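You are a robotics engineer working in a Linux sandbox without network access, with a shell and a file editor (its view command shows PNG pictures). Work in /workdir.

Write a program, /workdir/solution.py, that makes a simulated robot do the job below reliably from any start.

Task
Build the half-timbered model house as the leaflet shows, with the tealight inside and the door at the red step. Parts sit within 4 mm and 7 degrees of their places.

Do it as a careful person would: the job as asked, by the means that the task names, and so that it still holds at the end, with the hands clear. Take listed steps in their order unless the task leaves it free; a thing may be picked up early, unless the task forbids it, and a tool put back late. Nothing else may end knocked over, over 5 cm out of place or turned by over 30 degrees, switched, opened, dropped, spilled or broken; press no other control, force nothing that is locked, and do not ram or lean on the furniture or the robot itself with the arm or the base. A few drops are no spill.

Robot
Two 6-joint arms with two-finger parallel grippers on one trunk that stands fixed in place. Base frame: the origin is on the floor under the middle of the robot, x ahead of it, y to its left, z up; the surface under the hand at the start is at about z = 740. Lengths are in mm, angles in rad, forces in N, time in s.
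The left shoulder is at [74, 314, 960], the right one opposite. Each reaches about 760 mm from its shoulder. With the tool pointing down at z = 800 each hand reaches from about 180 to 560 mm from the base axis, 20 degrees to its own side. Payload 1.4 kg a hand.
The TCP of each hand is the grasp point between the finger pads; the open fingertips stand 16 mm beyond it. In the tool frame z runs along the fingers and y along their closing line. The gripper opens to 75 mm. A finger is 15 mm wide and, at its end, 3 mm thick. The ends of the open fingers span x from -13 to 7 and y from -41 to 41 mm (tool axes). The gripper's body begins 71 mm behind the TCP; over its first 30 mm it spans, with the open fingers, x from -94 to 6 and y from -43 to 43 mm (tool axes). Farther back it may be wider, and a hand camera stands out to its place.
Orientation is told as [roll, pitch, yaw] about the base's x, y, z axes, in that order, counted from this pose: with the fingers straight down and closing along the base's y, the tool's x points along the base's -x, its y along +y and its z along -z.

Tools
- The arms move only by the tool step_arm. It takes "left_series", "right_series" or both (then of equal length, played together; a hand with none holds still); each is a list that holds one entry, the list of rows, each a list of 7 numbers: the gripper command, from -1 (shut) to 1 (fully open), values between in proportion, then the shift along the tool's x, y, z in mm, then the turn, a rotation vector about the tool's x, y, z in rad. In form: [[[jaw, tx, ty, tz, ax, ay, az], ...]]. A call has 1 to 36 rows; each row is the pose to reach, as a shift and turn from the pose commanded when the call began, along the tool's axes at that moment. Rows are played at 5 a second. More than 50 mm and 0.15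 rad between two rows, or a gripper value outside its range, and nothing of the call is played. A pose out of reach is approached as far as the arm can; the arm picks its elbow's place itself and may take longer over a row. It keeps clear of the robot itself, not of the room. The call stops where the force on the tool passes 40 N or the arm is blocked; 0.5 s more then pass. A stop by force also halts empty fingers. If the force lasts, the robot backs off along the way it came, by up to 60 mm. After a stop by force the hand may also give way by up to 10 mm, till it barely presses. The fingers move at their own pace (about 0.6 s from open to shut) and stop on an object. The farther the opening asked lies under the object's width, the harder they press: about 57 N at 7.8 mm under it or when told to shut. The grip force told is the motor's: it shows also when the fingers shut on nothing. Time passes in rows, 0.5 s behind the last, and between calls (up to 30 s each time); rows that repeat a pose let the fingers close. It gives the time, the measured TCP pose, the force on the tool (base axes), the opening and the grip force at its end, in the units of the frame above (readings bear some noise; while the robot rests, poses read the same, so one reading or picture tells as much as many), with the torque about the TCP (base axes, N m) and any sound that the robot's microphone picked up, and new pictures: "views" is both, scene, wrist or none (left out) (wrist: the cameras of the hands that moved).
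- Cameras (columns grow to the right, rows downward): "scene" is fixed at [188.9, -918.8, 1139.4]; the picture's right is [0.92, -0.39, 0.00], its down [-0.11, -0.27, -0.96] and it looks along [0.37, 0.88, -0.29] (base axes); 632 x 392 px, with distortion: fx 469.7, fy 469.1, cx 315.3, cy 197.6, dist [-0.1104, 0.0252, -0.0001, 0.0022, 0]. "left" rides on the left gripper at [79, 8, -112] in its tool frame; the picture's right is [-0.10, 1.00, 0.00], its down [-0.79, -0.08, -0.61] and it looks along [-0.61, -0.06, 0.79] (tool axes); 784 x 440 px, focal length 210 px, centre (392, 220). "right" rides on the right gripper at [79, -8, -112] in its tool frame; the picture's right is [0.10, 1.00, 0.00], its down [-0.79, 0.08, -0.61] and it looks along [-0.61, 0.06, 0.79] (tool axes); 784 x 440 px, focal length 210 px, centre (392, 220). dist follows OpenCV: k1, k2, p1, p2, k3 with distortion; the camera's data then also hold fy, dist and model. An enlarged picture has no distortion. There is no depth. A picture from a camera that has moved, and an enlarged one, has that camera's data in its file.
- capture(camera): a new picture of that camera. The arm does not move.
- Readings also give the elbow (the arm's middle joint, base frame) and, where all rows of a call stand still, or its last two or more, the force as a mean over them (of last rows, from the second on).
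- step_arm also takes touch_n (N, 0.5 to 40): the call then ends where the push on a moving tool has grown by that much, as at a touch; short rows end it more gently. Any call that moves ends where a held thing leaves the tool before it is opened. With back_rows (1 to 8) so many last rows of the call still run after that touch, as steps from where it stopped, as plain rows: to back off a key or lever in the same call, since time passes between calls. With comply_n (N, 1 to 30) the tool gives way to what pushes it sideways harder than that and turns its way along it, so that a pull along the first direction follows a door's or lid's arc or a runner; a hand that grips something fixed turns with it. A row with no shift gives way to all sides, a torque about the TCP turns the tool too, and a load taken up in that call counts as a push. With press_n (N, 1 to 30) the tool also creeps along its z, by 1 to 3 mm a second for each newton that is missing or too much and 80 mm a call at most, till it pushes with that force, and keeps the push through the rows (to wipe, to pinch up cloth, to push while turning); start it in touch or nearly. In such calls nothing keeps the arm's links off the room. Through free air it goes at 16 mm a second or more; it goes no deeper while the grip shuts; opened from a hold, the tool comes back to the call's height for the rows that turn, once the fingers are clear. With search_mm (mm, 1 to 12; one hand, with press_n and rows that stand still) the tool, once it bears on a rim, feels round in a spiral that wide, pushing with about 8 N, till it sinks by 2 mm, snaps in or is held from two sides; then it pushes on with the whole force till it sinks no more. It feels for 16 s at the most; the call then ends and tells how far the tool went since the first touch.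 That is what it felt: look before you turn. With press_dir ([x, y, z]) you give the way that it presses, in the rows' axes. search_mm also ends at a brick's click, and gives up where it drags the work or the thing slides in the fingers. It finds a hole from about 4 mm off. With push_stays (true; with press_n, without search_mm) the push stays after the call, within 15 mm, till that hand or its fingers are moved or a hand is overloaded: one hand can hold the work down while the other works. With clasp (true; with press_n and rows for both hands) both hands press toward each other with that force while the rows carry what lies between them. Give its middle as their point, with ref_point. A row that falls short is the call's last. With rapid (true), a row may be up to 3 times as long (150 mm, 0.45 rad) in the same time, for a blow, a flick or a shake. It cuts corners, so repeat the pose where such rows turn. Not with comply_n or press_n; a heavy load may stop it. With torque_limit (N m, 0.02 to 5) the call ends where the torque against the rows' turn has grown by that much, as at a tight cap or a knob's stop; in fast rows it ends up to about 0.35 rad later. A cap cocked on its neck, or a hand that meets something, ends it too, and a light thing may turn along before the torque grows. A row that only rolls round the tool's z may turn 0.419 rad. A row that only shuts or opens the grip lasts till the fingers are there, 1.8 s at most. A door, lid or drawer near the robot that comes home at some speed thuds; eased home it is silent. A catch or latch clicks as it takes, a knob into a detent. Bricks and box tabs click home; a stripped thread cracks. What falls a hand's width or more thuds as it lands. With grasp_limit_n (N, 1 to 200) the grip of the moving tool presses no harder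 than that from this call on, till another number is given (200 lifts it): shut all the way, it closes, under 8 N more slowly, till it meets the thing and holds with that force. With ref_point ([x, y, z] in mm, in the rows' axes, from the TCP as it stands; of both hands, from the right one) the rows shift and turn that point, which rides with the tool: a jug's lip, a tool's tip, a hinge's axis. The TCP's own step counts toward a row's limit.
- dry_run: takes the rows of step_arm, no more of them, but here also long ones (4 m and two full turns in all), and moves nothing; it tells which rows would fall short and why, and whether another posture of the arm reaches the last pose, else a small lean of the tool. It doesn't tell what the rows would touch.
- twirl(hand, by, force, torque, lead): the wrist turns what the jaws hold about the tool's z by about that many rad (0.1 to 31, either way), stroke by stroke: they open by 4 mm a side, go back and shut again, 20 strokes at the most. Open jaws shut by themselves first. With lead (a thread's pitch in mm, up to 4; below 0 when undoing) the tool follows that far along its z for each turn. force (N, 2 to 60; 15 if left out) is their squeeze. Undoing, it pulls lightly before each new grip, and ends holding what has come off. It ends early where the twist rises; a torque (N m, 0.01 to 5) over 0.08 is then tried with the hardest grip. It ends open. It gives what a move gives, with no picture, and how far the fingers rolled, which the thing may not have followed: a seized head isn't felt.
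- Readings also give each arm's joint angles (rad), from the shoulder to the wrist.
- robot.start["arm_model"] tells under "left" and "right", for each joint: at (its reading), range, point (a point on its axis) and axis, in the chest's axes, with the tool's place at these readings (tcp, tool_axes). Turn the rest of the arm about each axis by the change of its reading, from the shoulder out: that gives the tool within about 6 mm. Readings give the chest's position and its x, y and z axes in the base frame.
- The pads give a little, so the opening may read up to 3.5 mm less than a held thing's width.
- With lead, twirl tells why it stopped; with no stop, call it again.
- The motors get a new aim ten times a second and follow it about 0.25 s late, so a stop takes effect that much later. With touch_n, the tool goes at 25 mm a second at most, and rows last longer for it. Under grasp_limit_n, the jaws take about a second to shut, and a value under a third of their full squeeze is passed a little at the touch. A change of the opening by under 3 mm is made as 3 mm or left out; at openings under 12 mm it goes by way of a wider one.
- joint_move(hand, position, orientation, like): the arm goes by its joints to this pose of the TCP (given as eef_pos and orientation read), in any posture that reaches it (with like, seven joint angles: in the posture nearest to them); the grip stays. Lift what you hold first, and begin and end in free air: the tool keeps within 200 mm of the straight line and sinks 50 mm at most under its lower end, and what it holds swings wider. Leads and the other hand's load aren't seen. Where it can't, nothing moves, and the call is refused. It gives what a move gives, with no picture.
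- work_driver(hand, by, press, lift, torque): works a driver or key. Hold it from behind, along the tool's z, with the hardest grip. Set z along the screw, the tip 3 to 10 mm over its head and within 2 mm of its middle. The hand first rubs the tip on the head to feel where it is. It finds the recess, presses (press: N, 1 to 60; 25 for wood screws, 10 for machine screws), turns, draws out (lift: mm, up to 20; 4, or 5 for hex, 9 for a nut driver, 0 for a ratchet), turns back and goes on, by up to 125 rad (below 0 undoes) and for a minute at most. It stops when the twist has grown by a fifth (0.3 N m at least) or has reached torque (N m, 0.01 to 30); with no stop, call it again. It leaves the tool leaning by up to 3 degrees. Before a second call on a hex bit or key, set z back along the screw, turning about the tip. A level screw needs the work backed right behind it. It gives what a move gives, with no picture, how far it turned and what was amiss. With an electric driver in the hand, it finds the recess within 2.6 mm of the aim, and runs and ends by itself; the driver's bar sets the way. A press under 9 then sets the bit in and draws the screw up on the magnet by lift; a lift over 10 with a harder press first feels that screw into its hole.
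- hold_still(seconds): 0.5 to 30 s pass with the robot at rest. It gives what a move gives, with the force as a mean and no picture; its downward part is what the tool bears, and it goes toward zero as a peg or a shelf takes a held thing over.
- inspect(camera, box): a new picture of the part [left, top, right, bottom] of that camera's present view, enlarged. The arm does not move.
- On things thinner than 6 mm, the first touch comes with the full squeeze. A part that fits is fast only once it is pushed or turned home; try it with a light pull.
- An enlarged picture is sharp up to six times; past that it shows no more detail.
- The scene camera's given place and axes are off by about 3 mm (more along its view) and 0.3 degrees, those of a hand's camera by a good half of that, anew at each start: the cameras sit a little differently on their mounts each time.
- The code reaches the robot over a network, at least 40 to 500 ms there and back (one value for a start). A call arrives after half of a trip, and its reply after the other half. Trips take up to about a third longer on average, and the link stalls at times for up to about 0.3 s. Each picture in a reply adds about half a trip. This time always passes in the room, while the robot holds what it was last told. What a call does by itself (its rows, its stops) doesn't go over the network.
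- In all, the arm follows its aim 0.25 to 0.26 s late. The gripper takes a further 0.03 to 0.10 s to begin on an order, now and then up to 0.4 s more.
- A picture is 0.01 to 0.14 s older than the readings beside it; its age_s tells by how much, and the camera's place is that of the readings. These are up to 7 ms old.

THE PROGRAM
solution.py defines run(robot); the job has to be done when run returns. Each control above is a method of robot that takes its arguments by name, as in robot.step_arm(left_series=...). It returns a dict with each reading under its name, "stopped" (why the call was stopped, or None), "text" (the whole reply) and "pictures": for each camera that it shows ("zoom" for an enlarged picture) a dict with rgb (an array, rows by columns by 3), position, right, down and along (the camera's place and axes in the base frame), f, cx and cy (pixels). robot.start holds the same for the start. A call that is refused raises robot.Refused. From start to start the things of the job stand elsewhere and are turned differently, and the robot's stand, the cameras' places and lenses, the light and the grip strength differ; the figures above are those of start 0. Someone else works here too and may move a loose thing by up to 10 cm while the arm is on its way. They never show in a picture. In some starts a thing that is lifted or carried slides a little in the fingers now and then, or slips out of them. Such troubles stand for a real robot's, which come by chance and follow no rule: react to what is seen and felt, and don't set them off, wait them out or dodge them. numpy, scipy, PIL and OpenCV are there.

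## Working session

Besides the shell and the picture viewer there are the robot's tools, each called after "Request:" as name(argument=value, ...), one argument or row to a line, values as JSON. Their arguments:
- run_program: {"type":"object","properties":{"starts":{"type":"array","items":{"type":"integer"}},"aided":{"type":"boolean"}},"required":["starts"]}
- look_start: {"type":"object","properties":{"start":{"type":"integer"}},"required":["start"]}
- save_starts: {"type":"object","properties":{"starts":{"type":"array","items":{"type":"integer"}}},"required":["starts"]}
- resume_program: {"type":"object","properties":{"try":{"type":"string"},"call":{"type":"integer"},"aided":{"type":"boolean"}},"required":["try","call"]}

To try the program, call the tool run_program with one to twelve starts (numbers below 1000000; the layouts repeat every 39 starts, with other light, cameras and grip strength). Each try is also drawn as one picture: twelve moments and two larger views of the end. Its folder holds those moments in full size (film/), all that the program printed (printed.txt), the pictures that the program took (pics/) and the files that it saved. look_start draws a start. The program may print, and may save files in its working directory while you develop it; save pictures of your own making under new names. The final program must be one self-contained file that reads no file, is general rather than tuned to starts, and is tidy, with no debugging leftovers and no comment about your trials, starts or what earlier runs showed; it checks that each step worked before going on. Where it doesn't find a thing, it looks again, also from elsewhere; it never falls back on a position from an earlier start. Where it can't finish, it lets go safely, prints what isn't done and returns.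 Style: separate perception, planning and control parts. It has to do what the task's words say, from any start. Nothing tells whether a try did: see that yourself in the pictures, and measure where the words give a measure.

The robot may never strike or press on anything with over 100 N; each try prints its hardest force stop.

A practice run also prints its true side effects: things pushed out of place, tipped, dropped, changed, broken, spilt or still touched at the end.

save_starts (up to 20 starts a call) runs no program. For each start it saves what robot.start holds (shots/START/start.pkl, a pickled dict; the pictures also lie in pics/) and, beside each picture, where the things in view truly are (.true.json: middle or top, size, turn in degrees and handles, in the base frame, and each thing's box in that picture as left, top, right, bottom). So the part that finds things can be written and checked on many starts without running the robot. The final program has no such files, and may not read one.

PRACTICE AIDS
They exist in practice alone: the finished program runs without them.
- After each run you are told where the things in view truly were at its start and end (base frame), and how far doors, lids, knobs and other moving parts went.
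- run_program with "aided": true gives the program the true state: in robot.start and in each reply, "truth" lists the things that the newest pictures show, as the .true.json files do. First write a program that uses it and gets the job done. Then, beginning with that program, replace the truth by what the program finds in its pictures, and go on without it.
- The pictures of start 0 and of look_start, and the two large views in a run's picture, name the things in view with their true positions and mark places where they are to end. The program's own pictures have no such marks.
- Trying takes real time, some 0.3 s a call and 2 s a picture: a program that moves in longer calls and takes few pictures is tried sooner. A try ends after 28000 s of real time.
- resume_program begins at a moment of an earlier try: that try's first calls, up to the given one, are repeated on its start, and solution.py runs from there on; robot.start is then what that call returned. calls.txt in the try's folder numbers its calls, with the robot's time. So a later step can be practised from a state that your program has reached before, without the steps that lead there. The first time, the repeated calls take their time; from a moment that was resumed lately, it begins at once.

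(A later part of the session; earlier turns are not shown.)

```bash
cd /workdir && cat src/40_world.py src/45_sight.py src/47_ground.py
```

```text
# ======================================================================
# Perception: one Kalman filter over the arms' errors and the poses of all things
# ======================================================================

OFFSET_ERROR = np.array([1.5, 3.5, 4.0, 3.0, 2.0, 1.5]) * DEG  # of each joint's reading
FLEX_ERROR = np.array([0.0, 2.0, 2.0, 2.0, 2.0, 0.0]) * DEG  # under the hand's weight
PLAY_ERROR = np.array([0.2, 0.12, 0.12, 0.12, 0.25, 0.25]) * DEG
FIT_FLOOR = spread([0.12] * 3, [0.12 * DEG] * 3)  # what no picture tells better
RANGE_FLOOR = 0.005  # likewise for a distance from the camera, as a share of it
ON_TABLE = spread(150, 150, 0.3, 0.1 * DEG, 0.1 * DEG, 1.0)
FALLEN = spread(150, 150, 3.0, 6 * DEG, 6 * DEG, 1.0)


def stands_on_table(kind, place):
    return place[2, 2] > 0.999 and abs(place[2, 3] - TABLE_Z - kind.stand) < 2


def lying_doubt(kind, place):
    """The doubt about a thing that lies somewhere, in its own axes."""
    axes = adjoint(pose(kind.shape.middle, place[:3, :3].T))
    return axes @ (ON_TABLE if stands_on_table(kind, place) else FALLEN) @ axes.T


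class Node:
    """A frame with an uncertain pose on its support: the room (None), a hand or a thing."""

    def __init__(self, support, place, slot):
        self.support, self.place, self.slot = support, place, slot

    @property
    def pose(self):
        return self.place if self.support is None else self.support.pose @ self.place

    def jacobian(self, size):
        """How the filter's states move the frame, as twists in the base frame."""
        out = np.zeros((6, size)) if self.support is None else self.support.jacobian(size)
        out[:, self.slot] += adjoint(self.pose)
        return out

    def correct(self, change):
        self.place = self.place @ twist_pose(change[self.slot])


class Thing(Node):
    def __init__(self, kind, support, place, slot):
        super().__init__(support, place, slot)
        self.kind, self.seat = kind, None  # its goal, once it is built in
        self.futile = set()  # the shoves that hardly moved it
        self.haunts = []  # the seats that it was last taken from and bound for
        self.fumbles = 0  # the tries to set it down since it was taken

    @property
    def built(self):
        return self.seat is not None

    @property
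    def known(self):
        return self.pose[2, 3] > 0


class Hand:
    """An arm's readings, and its offsets, flex and play, which lead from them to the truth."""

    def __init__(self, name, slot):
        self.name, self.side, self.slot = name, 1 if name == "right" else -1, slot
        self.errors = np.zeros(18)
        self.support = self.camera = self.tint = None
        self.read_joints, self.opening = np.zeros(6), FULL_OPENING

    def loads(self, q):
        """The lever that the hand's weight has on each joint, in 300 mm."""
        points, axes, tool = chain(q, self.side)
        arms = apply(tool, (-44, 0, -110))[..., None, :] - points
        return (arms[..., 0] * axes[..., 1] - arms[..., 1] * axes[..., 0]) / 300

    def effects(self, q):
        """The joint errors that each state causes in this posture."""
        return np.hstack([np.eye(6), np.diag(self.loads(q)), np.eye(6)])

    def error_at(self, q):
        return self.errors[:6] + self.loads(q) * self.errors[6:12] + self.errors[12:]

    def reading_for(self, q):
        """What the joints read when they truly stand at these angles."""
        return q - self.error_at(q - self.error_at(q))

    def update(self):
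        self.joints = self.read_joints + self.error_at(self.read_joints)
        self.pose = forward(self.joints, self.side)

    def jacobian(self, size):
        points, axes, _ = chain(self.joints, self.side)
        out = np.zeros((6, size))
        out[:, self.slot] = np.vstack([np.cross(points, axes).T, axes.T]) @ self.effects(self.read_joints)
        return out

    def correct(self, change):
        self.errors = self.errors + change[self.slot]
        self.update()


class World:
    def __init__(self):
        self.covariance = np.zeros((0, 0))
        self.nodes, self.things, self.hands = [], [], []

    def new_slot(self, covariance):
        size = len(self.covariance)
        self.covariance = np.pad(self.covariance, (0, len(covariance)))
        self.covariance[size:, size:] = covariance
        return slice(size, size + len(covariance))

    def add_hand(self, name):
        hand = Hand(name, None)
        covariance = spread(OFFSET_ERROR, FLEX_ERROR, PLAY_ERROR)
        # The tool is turned by degrees, but displaced by some millimetres only.
        for q in (np.array([0.3, 0.4, 1.4, 1.3, 1.57, 0.0]), np.array([0.0, 0.9, 1.1, 0.7, 1.57, 0.0])):
            shift = tool_jacobian(q, hand.side)[:3] @ hand.effects(q)
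            spreading = covariance @ shift.T
            covariance -= spreading @ np.linalg.solve(shift @ spreading + 7.0 ** 2 * np.eye(3), spreading.T)
        hand.slot = self.new_slot(covariance)
        self.nodes.append(hand)
        self.hands.append(hand)
        return hand

    def add_camera(self, support, place, covariance):
        self.nodes.append(Node(support, place, self.new_slot(covariance)))
        return self.nodes[-1]

    def add_thing(self, kind, support, place, covariance):
        self.things.append(Thing(kind, support, place, self.new_slot(covariance)))
        self.nodes.append(self.things[-1])
        return self.things[-1]

    def take_readings(self, hand, joints, opening):
        """After a move, the play in the joints is in part a new one."""
        travel = np.abs(joints - hand.read_joints)
        if travel.max() > 1e-4:
            kept = np.exp(-travel / 0.5 - 0.15 * np.minimum(travel / 0.004, 1))
            play = np.arange(hand.slot.stop - 6, hand.slot.stop)
            self.covariance[play] *= kept[:, None]
            self.covariance[:, play] *= kept
            self.covariance[play, play] += (1 - kept ** 2) * PLAY_ERROR ** 2
            hand.errors[-6:] *= kept
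        hand.read_joints, hand.opening = joints, opening
        hand.update()

    def relative_jacobian(self, node, other):
        """How the states move a frame against another, as twists in the frame itself."""
        size = len(self.covariance)
        return adjoint(inverse(node.pose)) @ (node.jacobian(size) - (0 if other is None else other.jacobian(size)))

    def doubt(self, node, other):
        jacobian = self.relative_jacobian(node, other)
        return jacobian @ self.covariance @ jacobian.T

    def loosen(self, node, covariance):
        self.covariance[node.slot, node.slot] += covariance

    def reset(self, node, support, place, covariance):
        """Forgets what was known of a pose."""
        node.support, node.place = support, place
        self.covariance[node.slot] = self.covariance[:, node.slot] = 0
        self.loosen(node, covariance)

    def hand_over(self, node, support):
        """Lets a thing ride on another support from now on, where it is."""
        change = np.eye(len(self.covariance))
        change[node.slot] = self.relative_jacobian(node, support)
        node.place = node.pose if support is None else inverse(support.pose) @ node.pose
        node.support = support
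        self.covariance = change @ self.covariance @ change.T

    def absorb(self, node, other, place, information, pull=None):
        """Takes in a measurement of a frame's pose in another frame."""
        pull = np.zeros(6) if pull is None else pull
        applied = np.zeros(len(self.covariance))
        for _ in range(4):
            jacobian = self.relative_jacobian(node, other)
            believed = node.pose if other is None else inverse(other.pose) @ node.pose
            miss = pose_twist(inverse(believed) @ place) + jacobian @ applied
            spreading = self.covariance @ jacobian.T
            gain = spreading @ np.linalg.inv(np.eye(6) + information @ jacobian @ spreading)
            change = gain @ (information @ miss + pull) - applied
            for each in self.nodes:
                each.correct(change)
            applied += change
            if np.abs(jacobian @ change * [1, 1, 1, 100, 100, 100]).max() < 1.5:
                break
        self.covariance -= gain @ information @ spreading.T
        self.covariance = (self.covariance + self.covariance.T) / 2

    def absorb_fit(self, thing, camera, fit):
        """Takes in a fit, no surer than the floor allows about the middle of what was seen."""
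        middle = fit.edges.rows[:, :3].mean(0)
        lever, ray = adjoint(pose(middle)), np.r_[RANGE_FLOOR * (middle - inverse(fit.place)[:3, 3]), 0, 0, 0]
        soften = np.linalg.inv(np.eye(6) + fit.information @ lever @ (FIT_FLOOR + np.outer(ray, ray)) @ lever.T)
        self.absorb(thing, camera, fit.place, soften @ fit.information, soften @ fit.pull)

    def riders(self, support):
        return [thing for thing in self.things if thing.support is support]

    def carriers(self, kind):
        """The built parts on which a kind of part comes to rest."""
        return [thing for thing in self.things if thing.built and kind in CARRIERS and thing.kind is CARRIERS[kind][0]]

    def seat_pose(self, kind, goal):
        """Where a part's goal lies, given how the parts that carry it really stand."""
        carriers = self.carriers(kind) if goal.final else []
        if not carriers:
            return goal.pose
        meant, found = (np.vstack([apply(place, CARRIERS[kind][1]) for place in places])[:, :2] @ (1, 1j)
                        for places in zip(*((each.seat.place, each.place) for each in carriers)))
        turn = np.angle(np.vdot(meant - meant.mean(), found - found.mean()))
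        shift = found.mean() - np.exp(1j * turn) * meant.mean()
        return goal.support.pose @ flat_pose(shift.real, shift.imag, 0, turn) @ goal.place

    def group(self, thing):
        """A thing together with all that stands on it."""
        return Group([(thing.kind.shape, np.eye(4))] + [(rider.kind.shape, rider.place) for rider in self.riders(thing)])
# ======================================================================
# Perception: keeping the world up to date from the hands' cameras
# ======================================================================

WORK_AREA = np.array([[110.0, -700.0], [950.0, 800.0]])
NO_FIT, POOR_FIT, GOOD_FIT, SURE_FIT = 0.33, 0.4, 0.5, 0.62
GOOD_MATCH = 0.3


def in_work_area(points):
    return ((points[:, :2] > WORK_AREA[0]) & (points[:, :2] < WORK_AREA[1])).all(-1)


class View:
    """A picture from a hand's camera, with the readings that belong to it."""

    def __init__(self, picture, hand):
        self.picture, self.hand = picture, hand
        self.readings = hand.read_joints, hand.opening
        if hand.tint is None:
            hand.tint = table_tint(self.picture)

    def colours(self):
        return ColourView(self.picture, self.hand.tint)


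class Sight:
    def __init__(self, world):
        self.world = world

    @contextlib.contextmanager
    def through(self, view):
        """Puts the hand where it was for this view, and gives its camera."""
        now = view.hand.read_joints, view.hand.opening
        self.world.take_readings(view.hand, *view.readings)
        yield view.hand.camera
        self.world.take_readings(view.hand, *now)

    def bodies(self, camera, without=()):
        """The robot and the known things, posed in a camera's frame."""
        back = inverse(camera.pose)
        out = [(thing.kind.shape, back @ thing.pose) for thing in self.world.things if thing not in without]
        for hand in self.world.hands:
            out += [(shape, back @ hand.pose @ place) for shape, place in hand_bodies(hand.opening, FINGER_SHADES)
                    if shape is not CAMERA_MOUNT or camera is not hand.camera]
            out += [(LINK_BALL, back @ pose(centre)) for centre in link_balls(chain(hand.joints, hand.side)[0])[:-2]]
        return out + [(STAND, back)]

    def fit(self, view, thing, covariance=None):
        """Fits a thing, with all that stands on it, to a view."""
        camera = view.hand.camera
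        if covariance is None:
            covariance = 1.5 * self.world.doubt(thing, camera) + spread([0.4] * 3, [0.3 * DEG] * 3)
        others = self.bodies(camera, [thing] + self.world.riders(thing)) + [(TABLE_TOP, inverse(camera.pose))]
        return fit_edges(view.picture, self.world.group(thing), inverse(camera.pose) @ thing.pose, covariance, others)

    def follow(self, view, thing, leeway=None, least=GOOD_FIT, margin=0.07):
        """Measures a thing near where it is believed to be, or within some leeway.

        Tells whether it is there; None if too little of it shows.
        """
        with self.through(view) as camera:
            fit = self.fit(view, thing)
            fewest = 90 if least >= SURE_FIT else 30
            if fit.count < fewest:
                return None
            if leeway is not None:
                wide = self.fit(view, thing, self.world.doubt(thing, camera) + leeway + spread([0.4] * 3, [0.3 * DEG] * 3))
                if wide.count >= fewest and wide.quality > max(fit.quality + margin, least):
                    self.world.loosen(thing, leeway)
                    fit = wide
            if fit.quality < least:
                return False
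            self.world.absorb_fit(thing, camera, fit)
        return True

    def is_gone(self, views, thing):
        """Whether much of a thing should show in the views, and doesn't."""
        fits = []
        for view in views:
            with self.through(view):
                fits.append(self.fit(view, thing))
            if fits[-1].count >= 90 and fits[-1].quality > NO_FIT:
                return False
        return max(fit.count for fit in fits) >= 150

    def candidates(self, view, thing, templates, allowed, boards):
        with self.through(view) as camera:
            known = self.bodies(camera, [thing] + self.world.riders(thing) + boards)
            floors = [(board.kind.shape, inverse(camera.pose) @ board.pose) for board in boards]
            view.colours.aim(camera.pose, silhouette(view.picture, known, 2), silhouette(view.picture, floors, 2))
            return [(score, place, view) for template in templates
                    for score, place in view.colours.search(template, allowed)]

    def try_candidate(self, view, thing, place):
        """Fits a thing near a pose that its colours suggest; also gives the match of its colours there."""
        with self.through(view) as camera:
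            self.world.reset(thing, None, place, lying_doubt(thing.kind, place))
            covariance = self.world.doubt(thing, camera)
            middle = thing.kind.shape.middle
            ray = unit(middle - apply(inverse(place), camera.pose[:3, 3]))
            across = (np.eye(3) - np.outer(ray, ray)) @ np.c_[np.eye(3), -skew(middle)]
            told = np.vstack([across / 4.0, np.r_[0, 0, 0, place[2, :3]] * thing.kind.shape.radius / 5.0])
            return self.fit(view, thing, np.linalg.inv(np.linalg.inv(covariance) + told.T @ told))

    def has_room(self, view, thing, fit):
        """Whether a thing can be where a fit puts it, without reaching into others."""
        with self.through(view) as camera:
            others = [Body(each.kind.hull, each.pose) for each in self.world.things
                      if each.known and thing not in (each, each.support) and each.support not in self.world.hands]
            place = camera.pose @ fit.place
        if any(body.shape.depths(apply(body.back @ place, thing.kind.shape.middle)[None]).min() < 0 for body in others):
            return False
        return clearance([(thing.kind.hull, np.eye(4))], place[None], others, -5) >= -5

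    def find(self, views, thing, allowed=in_work_area, boards=()):
        """Searches the views for a thing on the table, and tells whether it was found.

        With boards, it may also have fallen over, against something or onto one of them.
        """
        kind, before = thing.kind, (thing.support, thing.place)
        floors = {TABLE_Z} | {TABLE_Z + BOARD_TOPS[board.kind] for board in boards}
        templates = [Template(self.world.group(thing), kind.lying(turn, floor), 2 * np.pi / (len(kind.turns) if turn[2, 2] > 0.99 else 1))
                     for turn in [np.eye(3), *([*kind.falls, *kind.leanings] if boards else ())] for floor in sorted(floors)]
        found = [each for view in views for each in self.candidates(view, thing, templates, allowed, list(boards))]
        found.sort(key=lambda each: -each[0])
        best = (0.0,)
        for score, place, view in found[:10 + len(templates)]:
            if score < GOOD_MATCH * (0.85 if boards else 1) or score + 0.7 < best[0]:
                break
            for turn in (0, np.pi)[:1 + (kind in LOPSIDED)]:
                turned = place @ pose(rotation=rot_z(turn))
                fit = self.try_candidate(view, thing, turned)
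                good = fit.quality > GOOD_FIT if place[2, 2] > 0.99 else fit.quality > SURE_FIT and fit.count > 60
                if good and score + fit.quality > best[0] and self.has_room(view, thing, fit):
                    best = score + fit.quality, turned, view, fit
        if len(best) == 1:
            self.world.reset(thing, *before, ON_TABLE)
            return False
        _, place, view, fit = best
        with self.through(view) as camera:
            self.world.reset(thing, None, place, lying_doubt(kind, place))
            self.world.absorb_fit(thing, camera, fit)
        for other in views:
            if other is not view:
                self.follow(other, thing, least=GOOD_FIT + 0.1)
        return True

    def pick_turn(self, views, thing, turns):
        """Turns a thing about its own z to where it explains the most edges."""
        place, merits = thing.place, np.zeros(len(turns))
        for (number, turn), view in itertools.product(enumerate(turns), views):
            thing.place = place @ pose(rotation=rot_z(turn))
            with self.through(view):
                edges = self.fit(view, thing, spread([0.8] * 3, [1 * DEG] * 3)).edges
            merits[number] += 0 if edges is None else edges.pitch * (edges.found - 0.3).sum() / view.picture.f
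        self.world.reset(thing, thing.support, place @ pose(rotation=rot_z(turns[merits.argmax()])), spread([1.5] * 3, [2 * DEG] * 3))


class Camera:
    """Takes enlarged pictures with a hand's camera."""

    def __init__(self, arm):
        self.arm, self.robot, self.world, self.hand = arm, arm.robot, arm.world, arm.hand
        self.full = Picture(self.robot.start["pictures"][self.hand.name])
        self.mount = inverse(forward(self.hand.read_joints, self.hand.side)) @ self.full.told
        self.hand.camera = self.world.add_camera(self.hand, self.mount, spread([2] * 3, [0.2 * DEG] * 3))

    def view(self, box):
        self.arm.come_to_rest()
        picture = Picture(self.robot.inspect(camera=self.hand.name, box=[int(edge) for edge in box])["pictures"]["zoom"])
        self.world.take_readings(self.hand, joints_for(picture.told @ inverse(self.mount), self.hand.side), self.hand.opening)
        return View(picture, self.hand)

    def wide_view(self):
        width, height = self.full.size
        return self.view(np.array([0.194, 0, 0.806, 0.614]) * (width, height, width, height))

    def view_of(self, points, margin=12.0):
        """A view that just holds some points, with a margin in mm."""
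        local = apply(inverse(self.hand.camera.pose), points)
        local[:, 2] = np.maximum(local[:, 2], 30)
        pixels, rims = self.full.project(local), self.full.f * margin / local[:, 2:]
        low, high = np.maximum((pixels - rims).min(0), 0), np.minimum((pixels + rims).max(0), self.full.size)
        half = self.full.size / 2 * np.clip(((high - low) / self.full.size).max(), 1 / 6, 1)
        middle = np.clip((low + high) / 2, half, self.full.size - half)
        return self.view(np.r_[middle - half, middle + half])
# ======================================================================
# Perception: where the table is, and what stands on it apart from the kit
# ======================================================================

CELL = 5.0
MAP_LOW = np.array([-300.0, -1000.0])
MAP_SIZE = np.array([280, 400])
MAP_POINTS = MAP_LOW + CELL * (np.stack(np.indices(MAP_SIZE), -1) + 0.5)
FAR_SIDE = 680.0  # beyond this, what isn't seen to be clear counts as taken


def cells_of(points):
    return np.clip(((points[..., :2] - MAP_LOW) / CELL).astype(int), 0, MAP_SIZE - 1)


def look_up(field, points):
    cells = cells_of(points)
    return field[cells[..., 0], cells[..., 1]]


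def disc(radius):
    return cv2.getStructuringElement(cv2.MORPH_ELLIPSE, (2 * round(radius / CELL) + 1,) * 2)


def distance_within(mask):
    """How far each cell of a mask lies from the nearest one outside it."""
    return CELL * cv2.distanceTransform(np.uint8(mask), cv2.DIST_L2, 5)


class Ground:
    """The table's outline, and the heights that foreign things on it may have."""

    def __init__(self, sight, views):
        self.outlooks, self.inland, self.heights = [], None, None
        self.add(sight, views)

    def add(self, sight, views):
        self.outlooks += [self.outlook(sight, view) for view in views]
        clear = self.seen_through(MAP_POINTS, TABLE_Z)
        _, patches, stats, _ = cv2.connectedComponentsWithStats(cv2.erode(np.uint8(clear), disc(15)))
        table = np.argwhere(np.isin(patches, 1 + np.flatnonzero(stats[1:, 4] > 0.2 * stats[1:, 4].max())))
        outline = cv2.fillConvexPoly(np.zeros(MAP_SIZE, np.uint8), cv2.convexHull(np.int32(table[:, ::-1])), 1)
        self.inland = distance_within(outline)

        foreign = ~clear & ((outline > 0) | (MAP_POINTS[..., 0] > FAR_SIDE))
        foreign = cv2.morphologyEx(np.uint8(foreign), cv2.MORPH_OPEN, disc(10)) > 0
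        heights = np.minimum(30 + 2.5 * distance_within(foreign), 350)[foreign]
        for level in np.arange(15, 350, 15):
            heights[self.seen_through(MAP_POINTS[foreign], TABLE_Z + level) & (heights > level)] = level
        self.heights = np.full(MAP_SIZE, TABLE_Z, np.float32)
        self.heights[foreign] += heights

    @staticmethod
    def outlook(sight, view):
        """The pixels that show bare table or a known thing."""
        with sight.through(view) as camera:
            hands = sight.bodies(camera, sight.world.things)
            known = silhouette(view.picture, sight.bodies(camera), 6)
            either = cv2.morphologyEx(np.uint8(view.colours.bare | known), cv2.MORPH_OPEN, np.ones((7, 7), np.uint8))
            lens = Lens(view.picture.f, view.picture.centre, view.picture.size)
            return lens, inverse(camera.pose), (either > 0) & ~silhouette(view.picture, hands, 8)

    def seen_through(self, positions, height):
        free = np.zeros(positions.shape[:-1], bool)
        for lens, back, open_pixels in self.outlooks:
            pixels = lens.project(apply(back, np.insert(positions, 2, height, -1)))
            inside = lens.shows(pixels, 0)
            columns, rows = np.rint(pixels[inside]).astype(int).T
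            free[inside] |= open_pixels[rows, columns]
        return free
```

```bash
cd /workdir && cat src/68_lookout.py src/70_skills.py
```

```text
# ======================================================================
# Perception at work: finding the kit, and checking each step
# ======================================================================

SURVEY_POSES = [(-3 * DEG, 270, 1015), (25 * DEG, 370, 1105)]  # lean, reach and height of the tools
LOOK_SPOTS = [(x, y, TABLE_Z) for x in (620, 350) for y in (-400, -50, 100, 450)]
LOOSE_KINDS = (PLINTH, PANEL_RACK, POST_RACK, FRAME, ROOF, ROOF, GABLE, GABLE, RIDGE, CHIMNEY, TEALIGHT)
UNSEEN = pose((0, 0, -5000))
IN_RACK = spread(0.4, 0.4, 0.2, 1 * DEG, 1 * DEG, 2 * DEG)
SEATED = spread(0.6, 0.6, 0.2, 0.5 * DEG, 0.5 * DEG, 1.5 * DEG)
ASTRAY = spread([3] * 3, [5 * DEG] * 3)
SEARCH_RADIUS = 160.0


def sliding(thing, shift, turn, rise=0.0):
    """The doubt that comes of sliding over the table, in the thing's axes."""
    axes = adjoint(pose(rotation=thing.pose[:3, :3].T))
    return axes @ spread(shift, shift, rise, rise / 170, rise / 170, turn) @ axes.T


def between_pads(thing, shift, turn, across=0.0, tilt=0.0):
    """The doubt that comes of sliding between the fingers, in the thing's axes."""
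    axes = adjoint(inverse(thing.place) @ pose((0, 0, PAD)))
    return axes @ spread(shift, across, shift, tilt, turn, tilt) @ axes.T


def corners_of(thing):
    return apply(thing.pose, thing.kind.hull.corners)


def base_of(thing):
    """The thing that stands on the table, with this one on it."""
    return thing if thing.support is None else base_of(thing.support)


def offset_between(kind, place, other):
    """How far the middle of a thing lies from where it would at another pose, and how far it is turned."""
    middle = pose(kind.shape.middle)
    distance, angle = min((gap(place @ middle, other @ turn @ middle) for turn in kind.turns), key=lambda each: each[1])
    if kind.shape.round_about_z:
        angle = np.arccos(min(1.0, place[:3, 2] @ other[:3, 2]))
    return distance, angle


class Lookout:
    def __init__(self, crew):
        self.crew, self.world, self.cameras, self.sight = crew, crew.world, crew.cameras, Sight(crew.world)
        for kind in LOOSE_KINDS:
            thing = self.world.add_thing(kind, None, UNSEEN, ON_TABLE)
            for racked, place in RACKED.get(kind, ()):
                self.world.add_thing(racked, thing, place, IN_RACK)

    def survey(self):
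        """Finds the kit on the table; looks from more places for what doesn't show at first."""
        planner, views = self.crew.planner, []
        for lean, reach, height in SURVEY_POSES:
            for hand, arm in self.crew.arms.items():
                tool = pose(arm_base(hand.side) * [1, 1, 0] + (reach, 0, height), rot_y(-lean) @ FINGERS_DOWN)
                with contextlib.suppress(Trouble):
                    arm.travel([hand.joints, joints_for(tool, hand.side)])
                views.append(self.cameras[hand].wide_view())
                planner.waiting[hand] = hand.joints
        missing = [thing for thing in self.world.things if thing.support is None and not self.sight.find(views, thing)]
        planner.ground = Ground(self.sight, views)
        for spot in LOOK_SPOTS:
            if missing and (view := self.view_from_elsewhere(np.array(spot))):
                missing = [thing for thing in missing if not self.sight.find([view], thing)]
                planner.ground.add(self.sight, [view])

    def view_from_elsewhere(self, spot, distance=380.0, radius=SEARCH_RADIUS):
        """A view of the table round a spot, from a new place each time; None if no hand gets there."""
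        for hand in sorted(self.world.hands, key=lambda hand: hand.side * spot[1] + self.crew.rng.normal(0, 80)):
            last = unit(hand.camera.pose[:3, 3] - spot)
            joints = viewpoint(self.crew.planner.room(hand), self.crew.cover(hand), spot, distance, 55 * DEG, self.crew.rng,
                               lambda q, cameras: 12 * np.maximum(unit(cameras - spot) @ last - 0.8, 0))
            with contextlib.suppress(Trouble):
                if joints is not None:
                    self.crew.make_way_for(hand)
                    self.crew.go_to(hand, joints)
                    return self.view_round(hand, spot, radius)
        return None

    def view_round(self, hand, spot, radius=SEARCH_RADIUS):
        return self.cameras[hand].view_of(np.c_[circle(radius, *spot[:2], 8), np.full(8, TABLE_Z + 30)], 0)

    def looks(self, spot):
        """Views round a spot, if there is one, and then of the whole table; each with the distance to search within."""
        if spot is not None:
            yield [self.view_round(hand, spot) for hand in self.world.hands], SEARCH_RADIUS
        for each, radius in [(spot, SEARCH_RADIUS)] * 3 * (spot is not None) + [(np.array(each), np.inf) for each in LOOK_SPOTS]:
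            if view := self.view_from_elsewhere(each):
                yield [view], radius

    def search(self, thing):
        """Looks for a thing in the seats that it may have dropped into, near where it was, and then everywhere."""
        spot = np.r_[apply(thing.pose, thing.kind.shape.middle)[:2], TABLE_Z] if thing.known else None
        boards = [each for each in self.world.things if each.kind in BOARD_TOPS and each.known and thing.kind.holds]
        floors = Room(None, np.full(MAP_SIZE, TABLE_Z), self.crew.planner.standing([thing] + self.world.riders(thing))).heights
        thing.seat = None
        if thing.kind.holds:
            self.world.reset(thing, None, UNSEEN, ON_TABLE)
        for views, radius in self.looks(spot):
            for goal in thing.haunts:
                if self.shows_at(views, thing, goal, SURE_FIT):
                    return self.accept(thing, goal)
                self.world.reset(thing, None, UNSEEN, ON_TABLE)

            def allowed(points):
                near = spot is None or np.linalg.norm(points[:, :2] - spot[:2], axis=1) < radius
                return near & in_work_area(points) & (look_up(floors, points) > points[:, 2] - 5)

            if self.sight.find(views, thing, allowed, boards) and self.look_closer(thing):
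                return self.crew.planner.ground.add(self.sight, views)
            if thing.kind.holds:
                self.world.reset(thing, None, UNSEEN, ON_TABLE)
        self.world.reset(thing, None, UNSEEN, ON_TABLE)

    def look_closer(self, thing):
        """Measures a part that seems to have fallen from near by, from two sides; tells whether it is there."""
        if stands_on_table(thing.kind, thing.pose) and not thing.kind.slender:
            return True
        views = []
        for _ in range(2):
            view = self.view_from_elsewhere(apply(thing.pose, thing.kind.shape.middle), 240, 80)
            there = view and self.sight.follow(view, thing, spread([4] * 3, [6 * DEG] * 3))
            if there is False:
                return False
            views += [view] * bool(there)
        if views and thing.kind in (CORNER_POST, WALL_POST):
            self.sight.pick_turn(views, thing, np.arange(4 // len(thing.kind.turns)) * np.pi / 2)
        return bool(views)

    def locate(self, hand, thing, leeway=(10, 7 * DEG)):
        """Measures a thing that a hand works on; tells whether it is there, or None if it is hidden."""
        base = base_of(thing)
        view = self.cameras[hand].view_of(np.vstack([corners_of(thing), corners_of(base)]), 10 + leeway[0])
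        there = self.sight.follow(view, base, sliding(base, *leeway))
        if there and base is not thing:
            self.sight.follow(view, thing, least=POOR_FIT)
        return there

    def sight_work(self, hand, thing, goal, close):
        """Measures a held part against the place where it goes, with both cameras."""
        support, corners = goal.support, thing.kind.hull.corners
        foot = corners[corners[:, 2] < 20]
        points = np.vstack([apply(thing.pose, foot if close else corners), apply(goal.pose @ pose((0, 0, goal.depth)), foot)])
        views = [self.cameras[hand].view_of(points if close or support is None else np.vstack([points, corners_of(support)]),
                                            35 if close else 10)]
        if support is not None and self.sight.follow(views[0], support, sliding(support, 8, 5 * DEG)) is False and not close:
            raise Missing(support)
        found = self.sight_part(views[0], thing, goal)
        if goal.final:
            view = self.cameras[self.crew.other(hand)].view_of(np.vstack([points, corners_of(support)]), 10)
            if self.sight.follow(view, support):
                views.append(view)
                found = self.sight_part(view, thing, goal) or found
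        if found is False and support is not None:
            raise Trouble(f"the {thing.kind.name} doesn't show in the hand")
        if goal.final and not close:
            self.review(views)

    def sight_part(self, view, thing, goal):
        """Measures a held part, which may have slid in the fingers, and the parts that it is to rest on."""
        for carrier in self.world.carriers(thing.kind) if goal.final else ():
            self.sight.follow(view, carrier)
        return (self.sight.follow(view, thing, between_pads(thing, 4, 8 * DEG))
                or self.sight.follow(view, thing, between_pads(thing, 9, 22 * DEG)))

    def review(self, views):
        """Looks whether the parts that were built in are still there."""
        for thing in self.world.things:
            if thing.built and self.sight.is_gone(views, thing):
                thing.haunts = [thing.seat]
                raise Missing(thing)

    def shows_at(self, views, thing, goal, least=GOOD_FIT):
        """Takes a part to stand at a goal, and tells whether the views show it there or close by."""
        support = goal.support
        self.world.reset(thing, support, inverse(support.pose) @ self.world.seat_pose(thing.kind, goal), SEATED)
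        return any([self.sight.follow(view, support, sliding(support, 8, 5 * DEG)) is not False
                    and self.sight.follow(view, thing, ASTRAY, least, 0.1) for view in views])

    @staticmethod
    def accept(thing, goal):
        distance, angle = offset_between(thing.kind, thing.pose, goal.pose)
        if distance > 3.5 or angle > 6 * DEG:
            raise Trouble(f"the {thing.kind.name} stands {distance:.1f} mm and {angle / DEG:.0f} degrees off")
        thing.seat = goal if goal.final else None

    def confirm(self, hand, thing, goal):
        """Looks whether a part that was let go stands at its goal."""
        points = np.vstack([corners_of(thing), corners_of(goal.support)])
        views = [self.cameras[each].view_of(points) for each in [hand, self.crew.other(hand)][:1 + goal.final]]
        if not self.shows_at(views, thing, goal):
            raise Missing(thing)
        self.accept(thing, goal)
        if goal.final:
            self.review(views)
# ======================================================================
# Control: shoving a thing, taking a part, and setting it into its place
# ======================================================================

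GENTLE_GRIP, FULL_GRIP = 15, 200
DABS = 15
DAB_DEPTH = 3.8
MOST_TRIM = np.array([2.5, 2.5, 0.03])


class Insertion:
    """Lowers a held part into its seat, dabbing until it finds the way in."""

    def __init__(self, crew, hand, thing, goal):
        self.world, self.arm, self.thing, self.goal = crew.world, crew.arms[hand], thing, goal
        self.way_in = np.r_[ENTRY_SHIFTS.get(thing.kind, (0, 0)), 0.0] if goal.final else np.zeros(3)
        self.aside, self.trim = self.way_in, np.zeros(3)  # in x, y and yaw: where it aims, and what the arm needs on top
        self.lag = 2.3  # so far the part stays over its command on the way down
        self.misses, self.rng = 0, crew.rng

    @property
    def offset(self):
        return inverse(self.world.seat_pose(self.thing.kind, self.goal)) @ self.thing.pose

    @property
    def height(self):
        return self.offset[2, 3]

    @property
    def foot(self):
        return apply(self.thing.place, (0, 0, self.thing.kind.hull.low[2]))

    def tool_at(self, height):
        x, y, yaw = self.aside + self.trim
        return self.world.seat_pose(self.thing.kind, self.goal) @ flat_pose(x, y, height, yaw) @ inverse(self.thing.place)

    def hover(self, height, **options):
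        self.arm.settle(self.tool_at(height), self.foot, **options)

    def lower(self, heights, force=0.0):
        forces = np.outer(np.linspace(0, force, len(heights)), -self.goal.pose[:3, 2])
        self.arm.press([self.tool_at(height - self.lag) for height in heights], forces, self.foot)
        self.world.loosen(self.thing, between_pads(self.thing, 0.3, 0.4 * DEG))
        for touched in self.world.carriers(self.thing.kind):
            self.world.loosen(touched, spread(0.15, 0.15, 0, 0.15 * DEG, 0.15 * DEG, 0.1 * DEG))
        self.world.loosen(self.goal.support, sliding(self.goal.support, 0.2, 0.1 * DEG))

    def is_past(self, rim):
        return self.height < rim - 1.3

    def is_astray(self):
        return abs(self.offset[0, 3]) > SIDE_PLAY.get(self.thing.kind, np.inf)

    def aim_anew(self, rim):
        """Learns from a dab that met the rim, and aims a little elsewhere."""
        self.misses += 1
        miss = np.r_[self.offset[:2, 3], yaw_of(self.offset)] - self.aside
        self.trim = np.clip(self.trim - 0.4 * np.clip(miss, -MOST_TRIM, MOST_TRIM), -MOST_TRIM, MOST_TRIM)
        self.aside = self.way_in + self.rng.uniform(-1, 1, 3) * (1, 1, 0.008) * min(0.3 * (self.misses - 1), 2.2)
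        self.lag = min(self.lag + 0.7 * max(self.height - rim - 0.8, 0), 5.5)

    def dab(self, rim):
        """Comes down lightly on a rim; tells whether the part went past it."""
        top, bottom = np.clip(self.height, rim, rim + 2) + 3 + self.lag, max(rim - DAB_DEPTH, -1.0)
        self.lower(np.r_[top, top, top, np.linspace(top, bottom, 9)[1:], bottom, bottom])
        return self.is_past(rim)

    def sink(self):
        """Follows the guides down; tells whether the part is near enough home to be let go."""
        stride, force = 5.0, 0.0
        while self.height > 1.5 and force < 4 and not self.is_astray():
            before = self.height
            self.lower(np.linspace(before, max(before - stride, -1.0), 7)[1:], force)
            if self.height < before - min(0.3 * stride, 0.5 * before):
                stride = 16.0
            elif self.height > self.goal.depth - 3:
                return False
            else:
                stride, force = 5.0, force + 1.5
        if self.height > min(0.35 * self.goal.depth + 0.6, 7) or self.is_astray():
            return False
        self.aside = self.aside - 1.2 * self.way_in
        self.lower(np.linspace(self.height, -1.0, 6), 0.7)
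        return True


class Builder:
    def __init__(self, crew, lookout):
        self.crew, self.lookout, self.world, self.arms = crew, lookout, crew.world, crew.arms
        self.gripped = 0.0  # the opening at which the fingers last met a part

    def check_place(self, hand, thing, must_show):
        before = thing.pose
        there = self.lookout.locate(hand, thing)
        if there is False or must_show and not there:
            raise Missing(base_of(thing))
        distance, angle = offset_between(thing.kind, thing.pose, before)
        if distance > 14 or angle > 10 * DEG:
            raise Trouble(f"the {base_of(thing).kind.name} stands elsewhere now")

    def reach_for(self, hand, thing, station, approach):
        """Brings the tool to a pose that is given in a thing's frame."""
        arm, way = self.arms[hand], approach.corners[-1]
        self.crew.make_way_for(hand)
        self.crew.go_to(hand, joints_for(shifted(thing.pose @ station, way), hand.side), approach.opening)
        self.check_place(hand, thing, True)
        above = shifted(thing.pose @ station, way)
        with self.crew.way_out(hand, above):
            arm.glide(above, shifted(thing.pose @ station, unit(way) * 6))
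            self.check_place(hand, thing, False)
            arm.settle(thing.pose @ station, within=2.0, tries=2)

    def shove(self, shove):
        """Pushes a thing over the table with the shut fingers, and looks where it has got to."""
        hand, thing, arm = shove.hand, shove.thing, self.arms[shove.hand]
        self.reach_for(hand, thing, shifted(shove.tools[0], 5 * UP), shove.approach)
        first = thing.pose
        tools = first @ shove.tools
        with contextlib.suppress(Trouble):
            if shove.drags:
                arm.drag(tools, shove.tip)
            else:
                arm.push(tools, shove.tip, 0.6 * thing.kind.weight, min(0.6 * thing.kind.weight, 1.5))
        arm.relax()
        start, end, tip = (apply(tool, shove.tip) for tool in (tools[0], tools[-1], hand.pose))
        share = np.clip((tip - start) @ (end - start) / ((end - start) @ (end - start)), 0, 1.3)
        self.world.reset(thing, None, first @ blend(np.eye(4), shove.path[-1], share), sliding(thing, 4, 4 * DEG, 0.3))
        apart = shifted(hand.pose, 6 * UP if shove.drags else 3 * UP + SHOVE_GAP * unit((tools[-2] - tools[-1])[:3, 3]))
        arm.glide(apart, shifted(apart, shove.retreat.corners[-1]))
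        if not self.lookout.locate(hand, thing, (12, 14 * DEG)):
            self.lookout.search(thing)
        if gap(thing.pose, first)[0] < 0.2 * gap(shove.path[-1], np.eye(4))[0]:
            thing.futile.add((hand, shove.contact))

    def take(self, thing, taking):
        """Grips a part and lifts it into free air."""
        hand, arm = taking.hand, self.arms[taking.hand]
        thing.haunts, thing.fumbles = [Goal(thing.support, thing.place, guided_depth(thing))] * (thing.support is not None), 0
        self.reach_for(hand, thing, taking.station, taking.approach)
        arm.set_jaw(0, grasp_limit_n=GENTLE_GRIP if thing.kind is TEALIGHT else FULL_GRIP)
        if not max(taking.width - 5.5, 1.0) < hand.opening < taking.width + 3:
            arm.set_jaw(taking.approach.opening)
            arm.glide(shifted(hand.pose, taking.approach.corners[-1]))
            self.world.loosen(base_of(thing), sliding(base_of(thing), 4, 4 * DEG))
            raise Missing(thing)
        if thing.support is not None:
            self.world.loosen(thing.support, sliding(thing.support, 1.0, 0.5 * DEG))
        self.world.hand_over(thing, hand)
        self.centre_in_hand(thing, taking)
        self.gripped = hand.opening
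        lift = [shifted(hand.pose, corner) for corner in taking.lift.corners]
        with self.crew.way_out(hand, lift[-1]):
            arm.glide(*lift)
        self.check_grip(hand)

    def centre_in_hand(self, thing, taking):
        """The closing fingers have centred the part and set it square between them."""
        slack = gap(taking.grip, taking.station)[1] > 1e-3
        if slack:
            thing.place = inverse(taking.grip) @ taking.station @ thing.place
        self.world.loosen(thing, between_pads(thing, 2.5 if slack else 0.7, (4 if slack else 1) * DEG, 5, 5 * DEG))
        information = np.linalg.inv(between_pads(thing, 300, 3, 0.3, 0.5 * DEG))
        self.world.absorb(thing, taking.hand, inverse(taking.grip), information)

    def has_grip(self, hand):
        return max(self.gripped - 5.0, 1.0) < hand.opening < self.gripped + 5.0

    def check_grip(self, hand):
        if not self.has_grip(hand):
            raise Trouble(f"the {self.crew.held(hand).kind.name} has left the fingers")

    def set_down(self, thing, setting):
        """Carries a held part to its goal and lets it go there."""
        hand, goal, arm = setting.hand, setting.goal, self.arms[setting.hand]
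        thing.haunts, thing.fumbles = [goal] * (goal.support is not None) + thing.haunts[-1:], thing.fumbles + 1
        self.crew.make_way_for(hand)
        self.crew.go_to(hand, joints_for(shifted(goal.pose @ inverse(thing.place), setting.entry.corners[-1]), hand.side))
        self.check_grip(hand)
        if goal.final:
            self.crew.post_watcher(hand, thing, setting)
        self.lookout.sight_work(hand, thing, goal, False)
        if np.any(np.greater(gap(inverse(thing.place), setting.grip), (9, 7 * DEG))):
            raise Trouble(f"the {thing.kind.name} has shifted in the fingers")
        with self.crew.way_out(hand, *(shifted(goal.pose @ inverse(thing.place), corner) for corner in setting.entry.corners)):
            if goal.support is None:
                self.lay_down(hand, goal.pose @ inverse(thing.place))
            else:
                self.insert(hand, thing, goal, setting.entry)
        arm.relax()
        arm.set_jaw(setting.retreat.opening)
        self.world.hand_over(thing, goal.support)
        arm.glide(shifted(hand.pose, setting.retreat.corners[-1]))
        if goal.support is None:
            level = rot_z(yaw_of(thing.pose @ inverse(goal.pose))) @ goal.pose[:3, :3]
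            self.world.reset(thing, None, pose((*thing.pose[:2, 3], goal.pose[2, 3]), level), sliding(thing, 2, 2 * DEG, 0.3))
        else:
            self.lookout.confirm(hand, thing, goal)

    def lay_down(self, hand, tool):
        self.arms[hand].settle(shifted(tool, 2 * ENTRY_GAP * UP), tries=1)
        self.arms[hand].press(shifted(tool, np.outer(np.linspace(2, -3.3, 7), UP)), np.outer(np.linspace(0, 0.5, 7), -UP))

    def insert(self, hand, thing, goal, entry):
        insertion, rims = Insertion(self.crew, hand, thing, goal), [goal.depth]
        if goal.depth > 50 and np.hypot(*np.subtract(*entry.corners)[:2]) < 1:
            rims = [*PEG_TOPS, goal.depth]
        elif goal.depth > 50:
            self.arms[hand].settle(shifted(insertion.tool_at(0), entry.corners[-1]), insertion.foot, 1.5)
        insertion.hover(rims[0] + 2 * ENTRY_GAP, tries=1)
        missed = None
        for _ in range(DABS + len(rims)):
            self.lookout.sight_work(hand, thing, goal, True)
            self.check_grip(hand)
            if missed is not None:
                insertion.aim_anew(missed)
            rim = next((each for each in rims if not insertion.is_past(each)), goal.depth)
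            missed = None if insertion.dab(rim) else rim
            if missed is None and rim == goal.depth:
                if insertion.sink():
                    return
                missed = rim
                if insertion.height < rim - 6:
                    self.arms[hand].glide(insertion.tool_at(rim + ENTRY_GAP))
        raise Trouble(f"the {thing.kind.name} doesn't go into its place")
```

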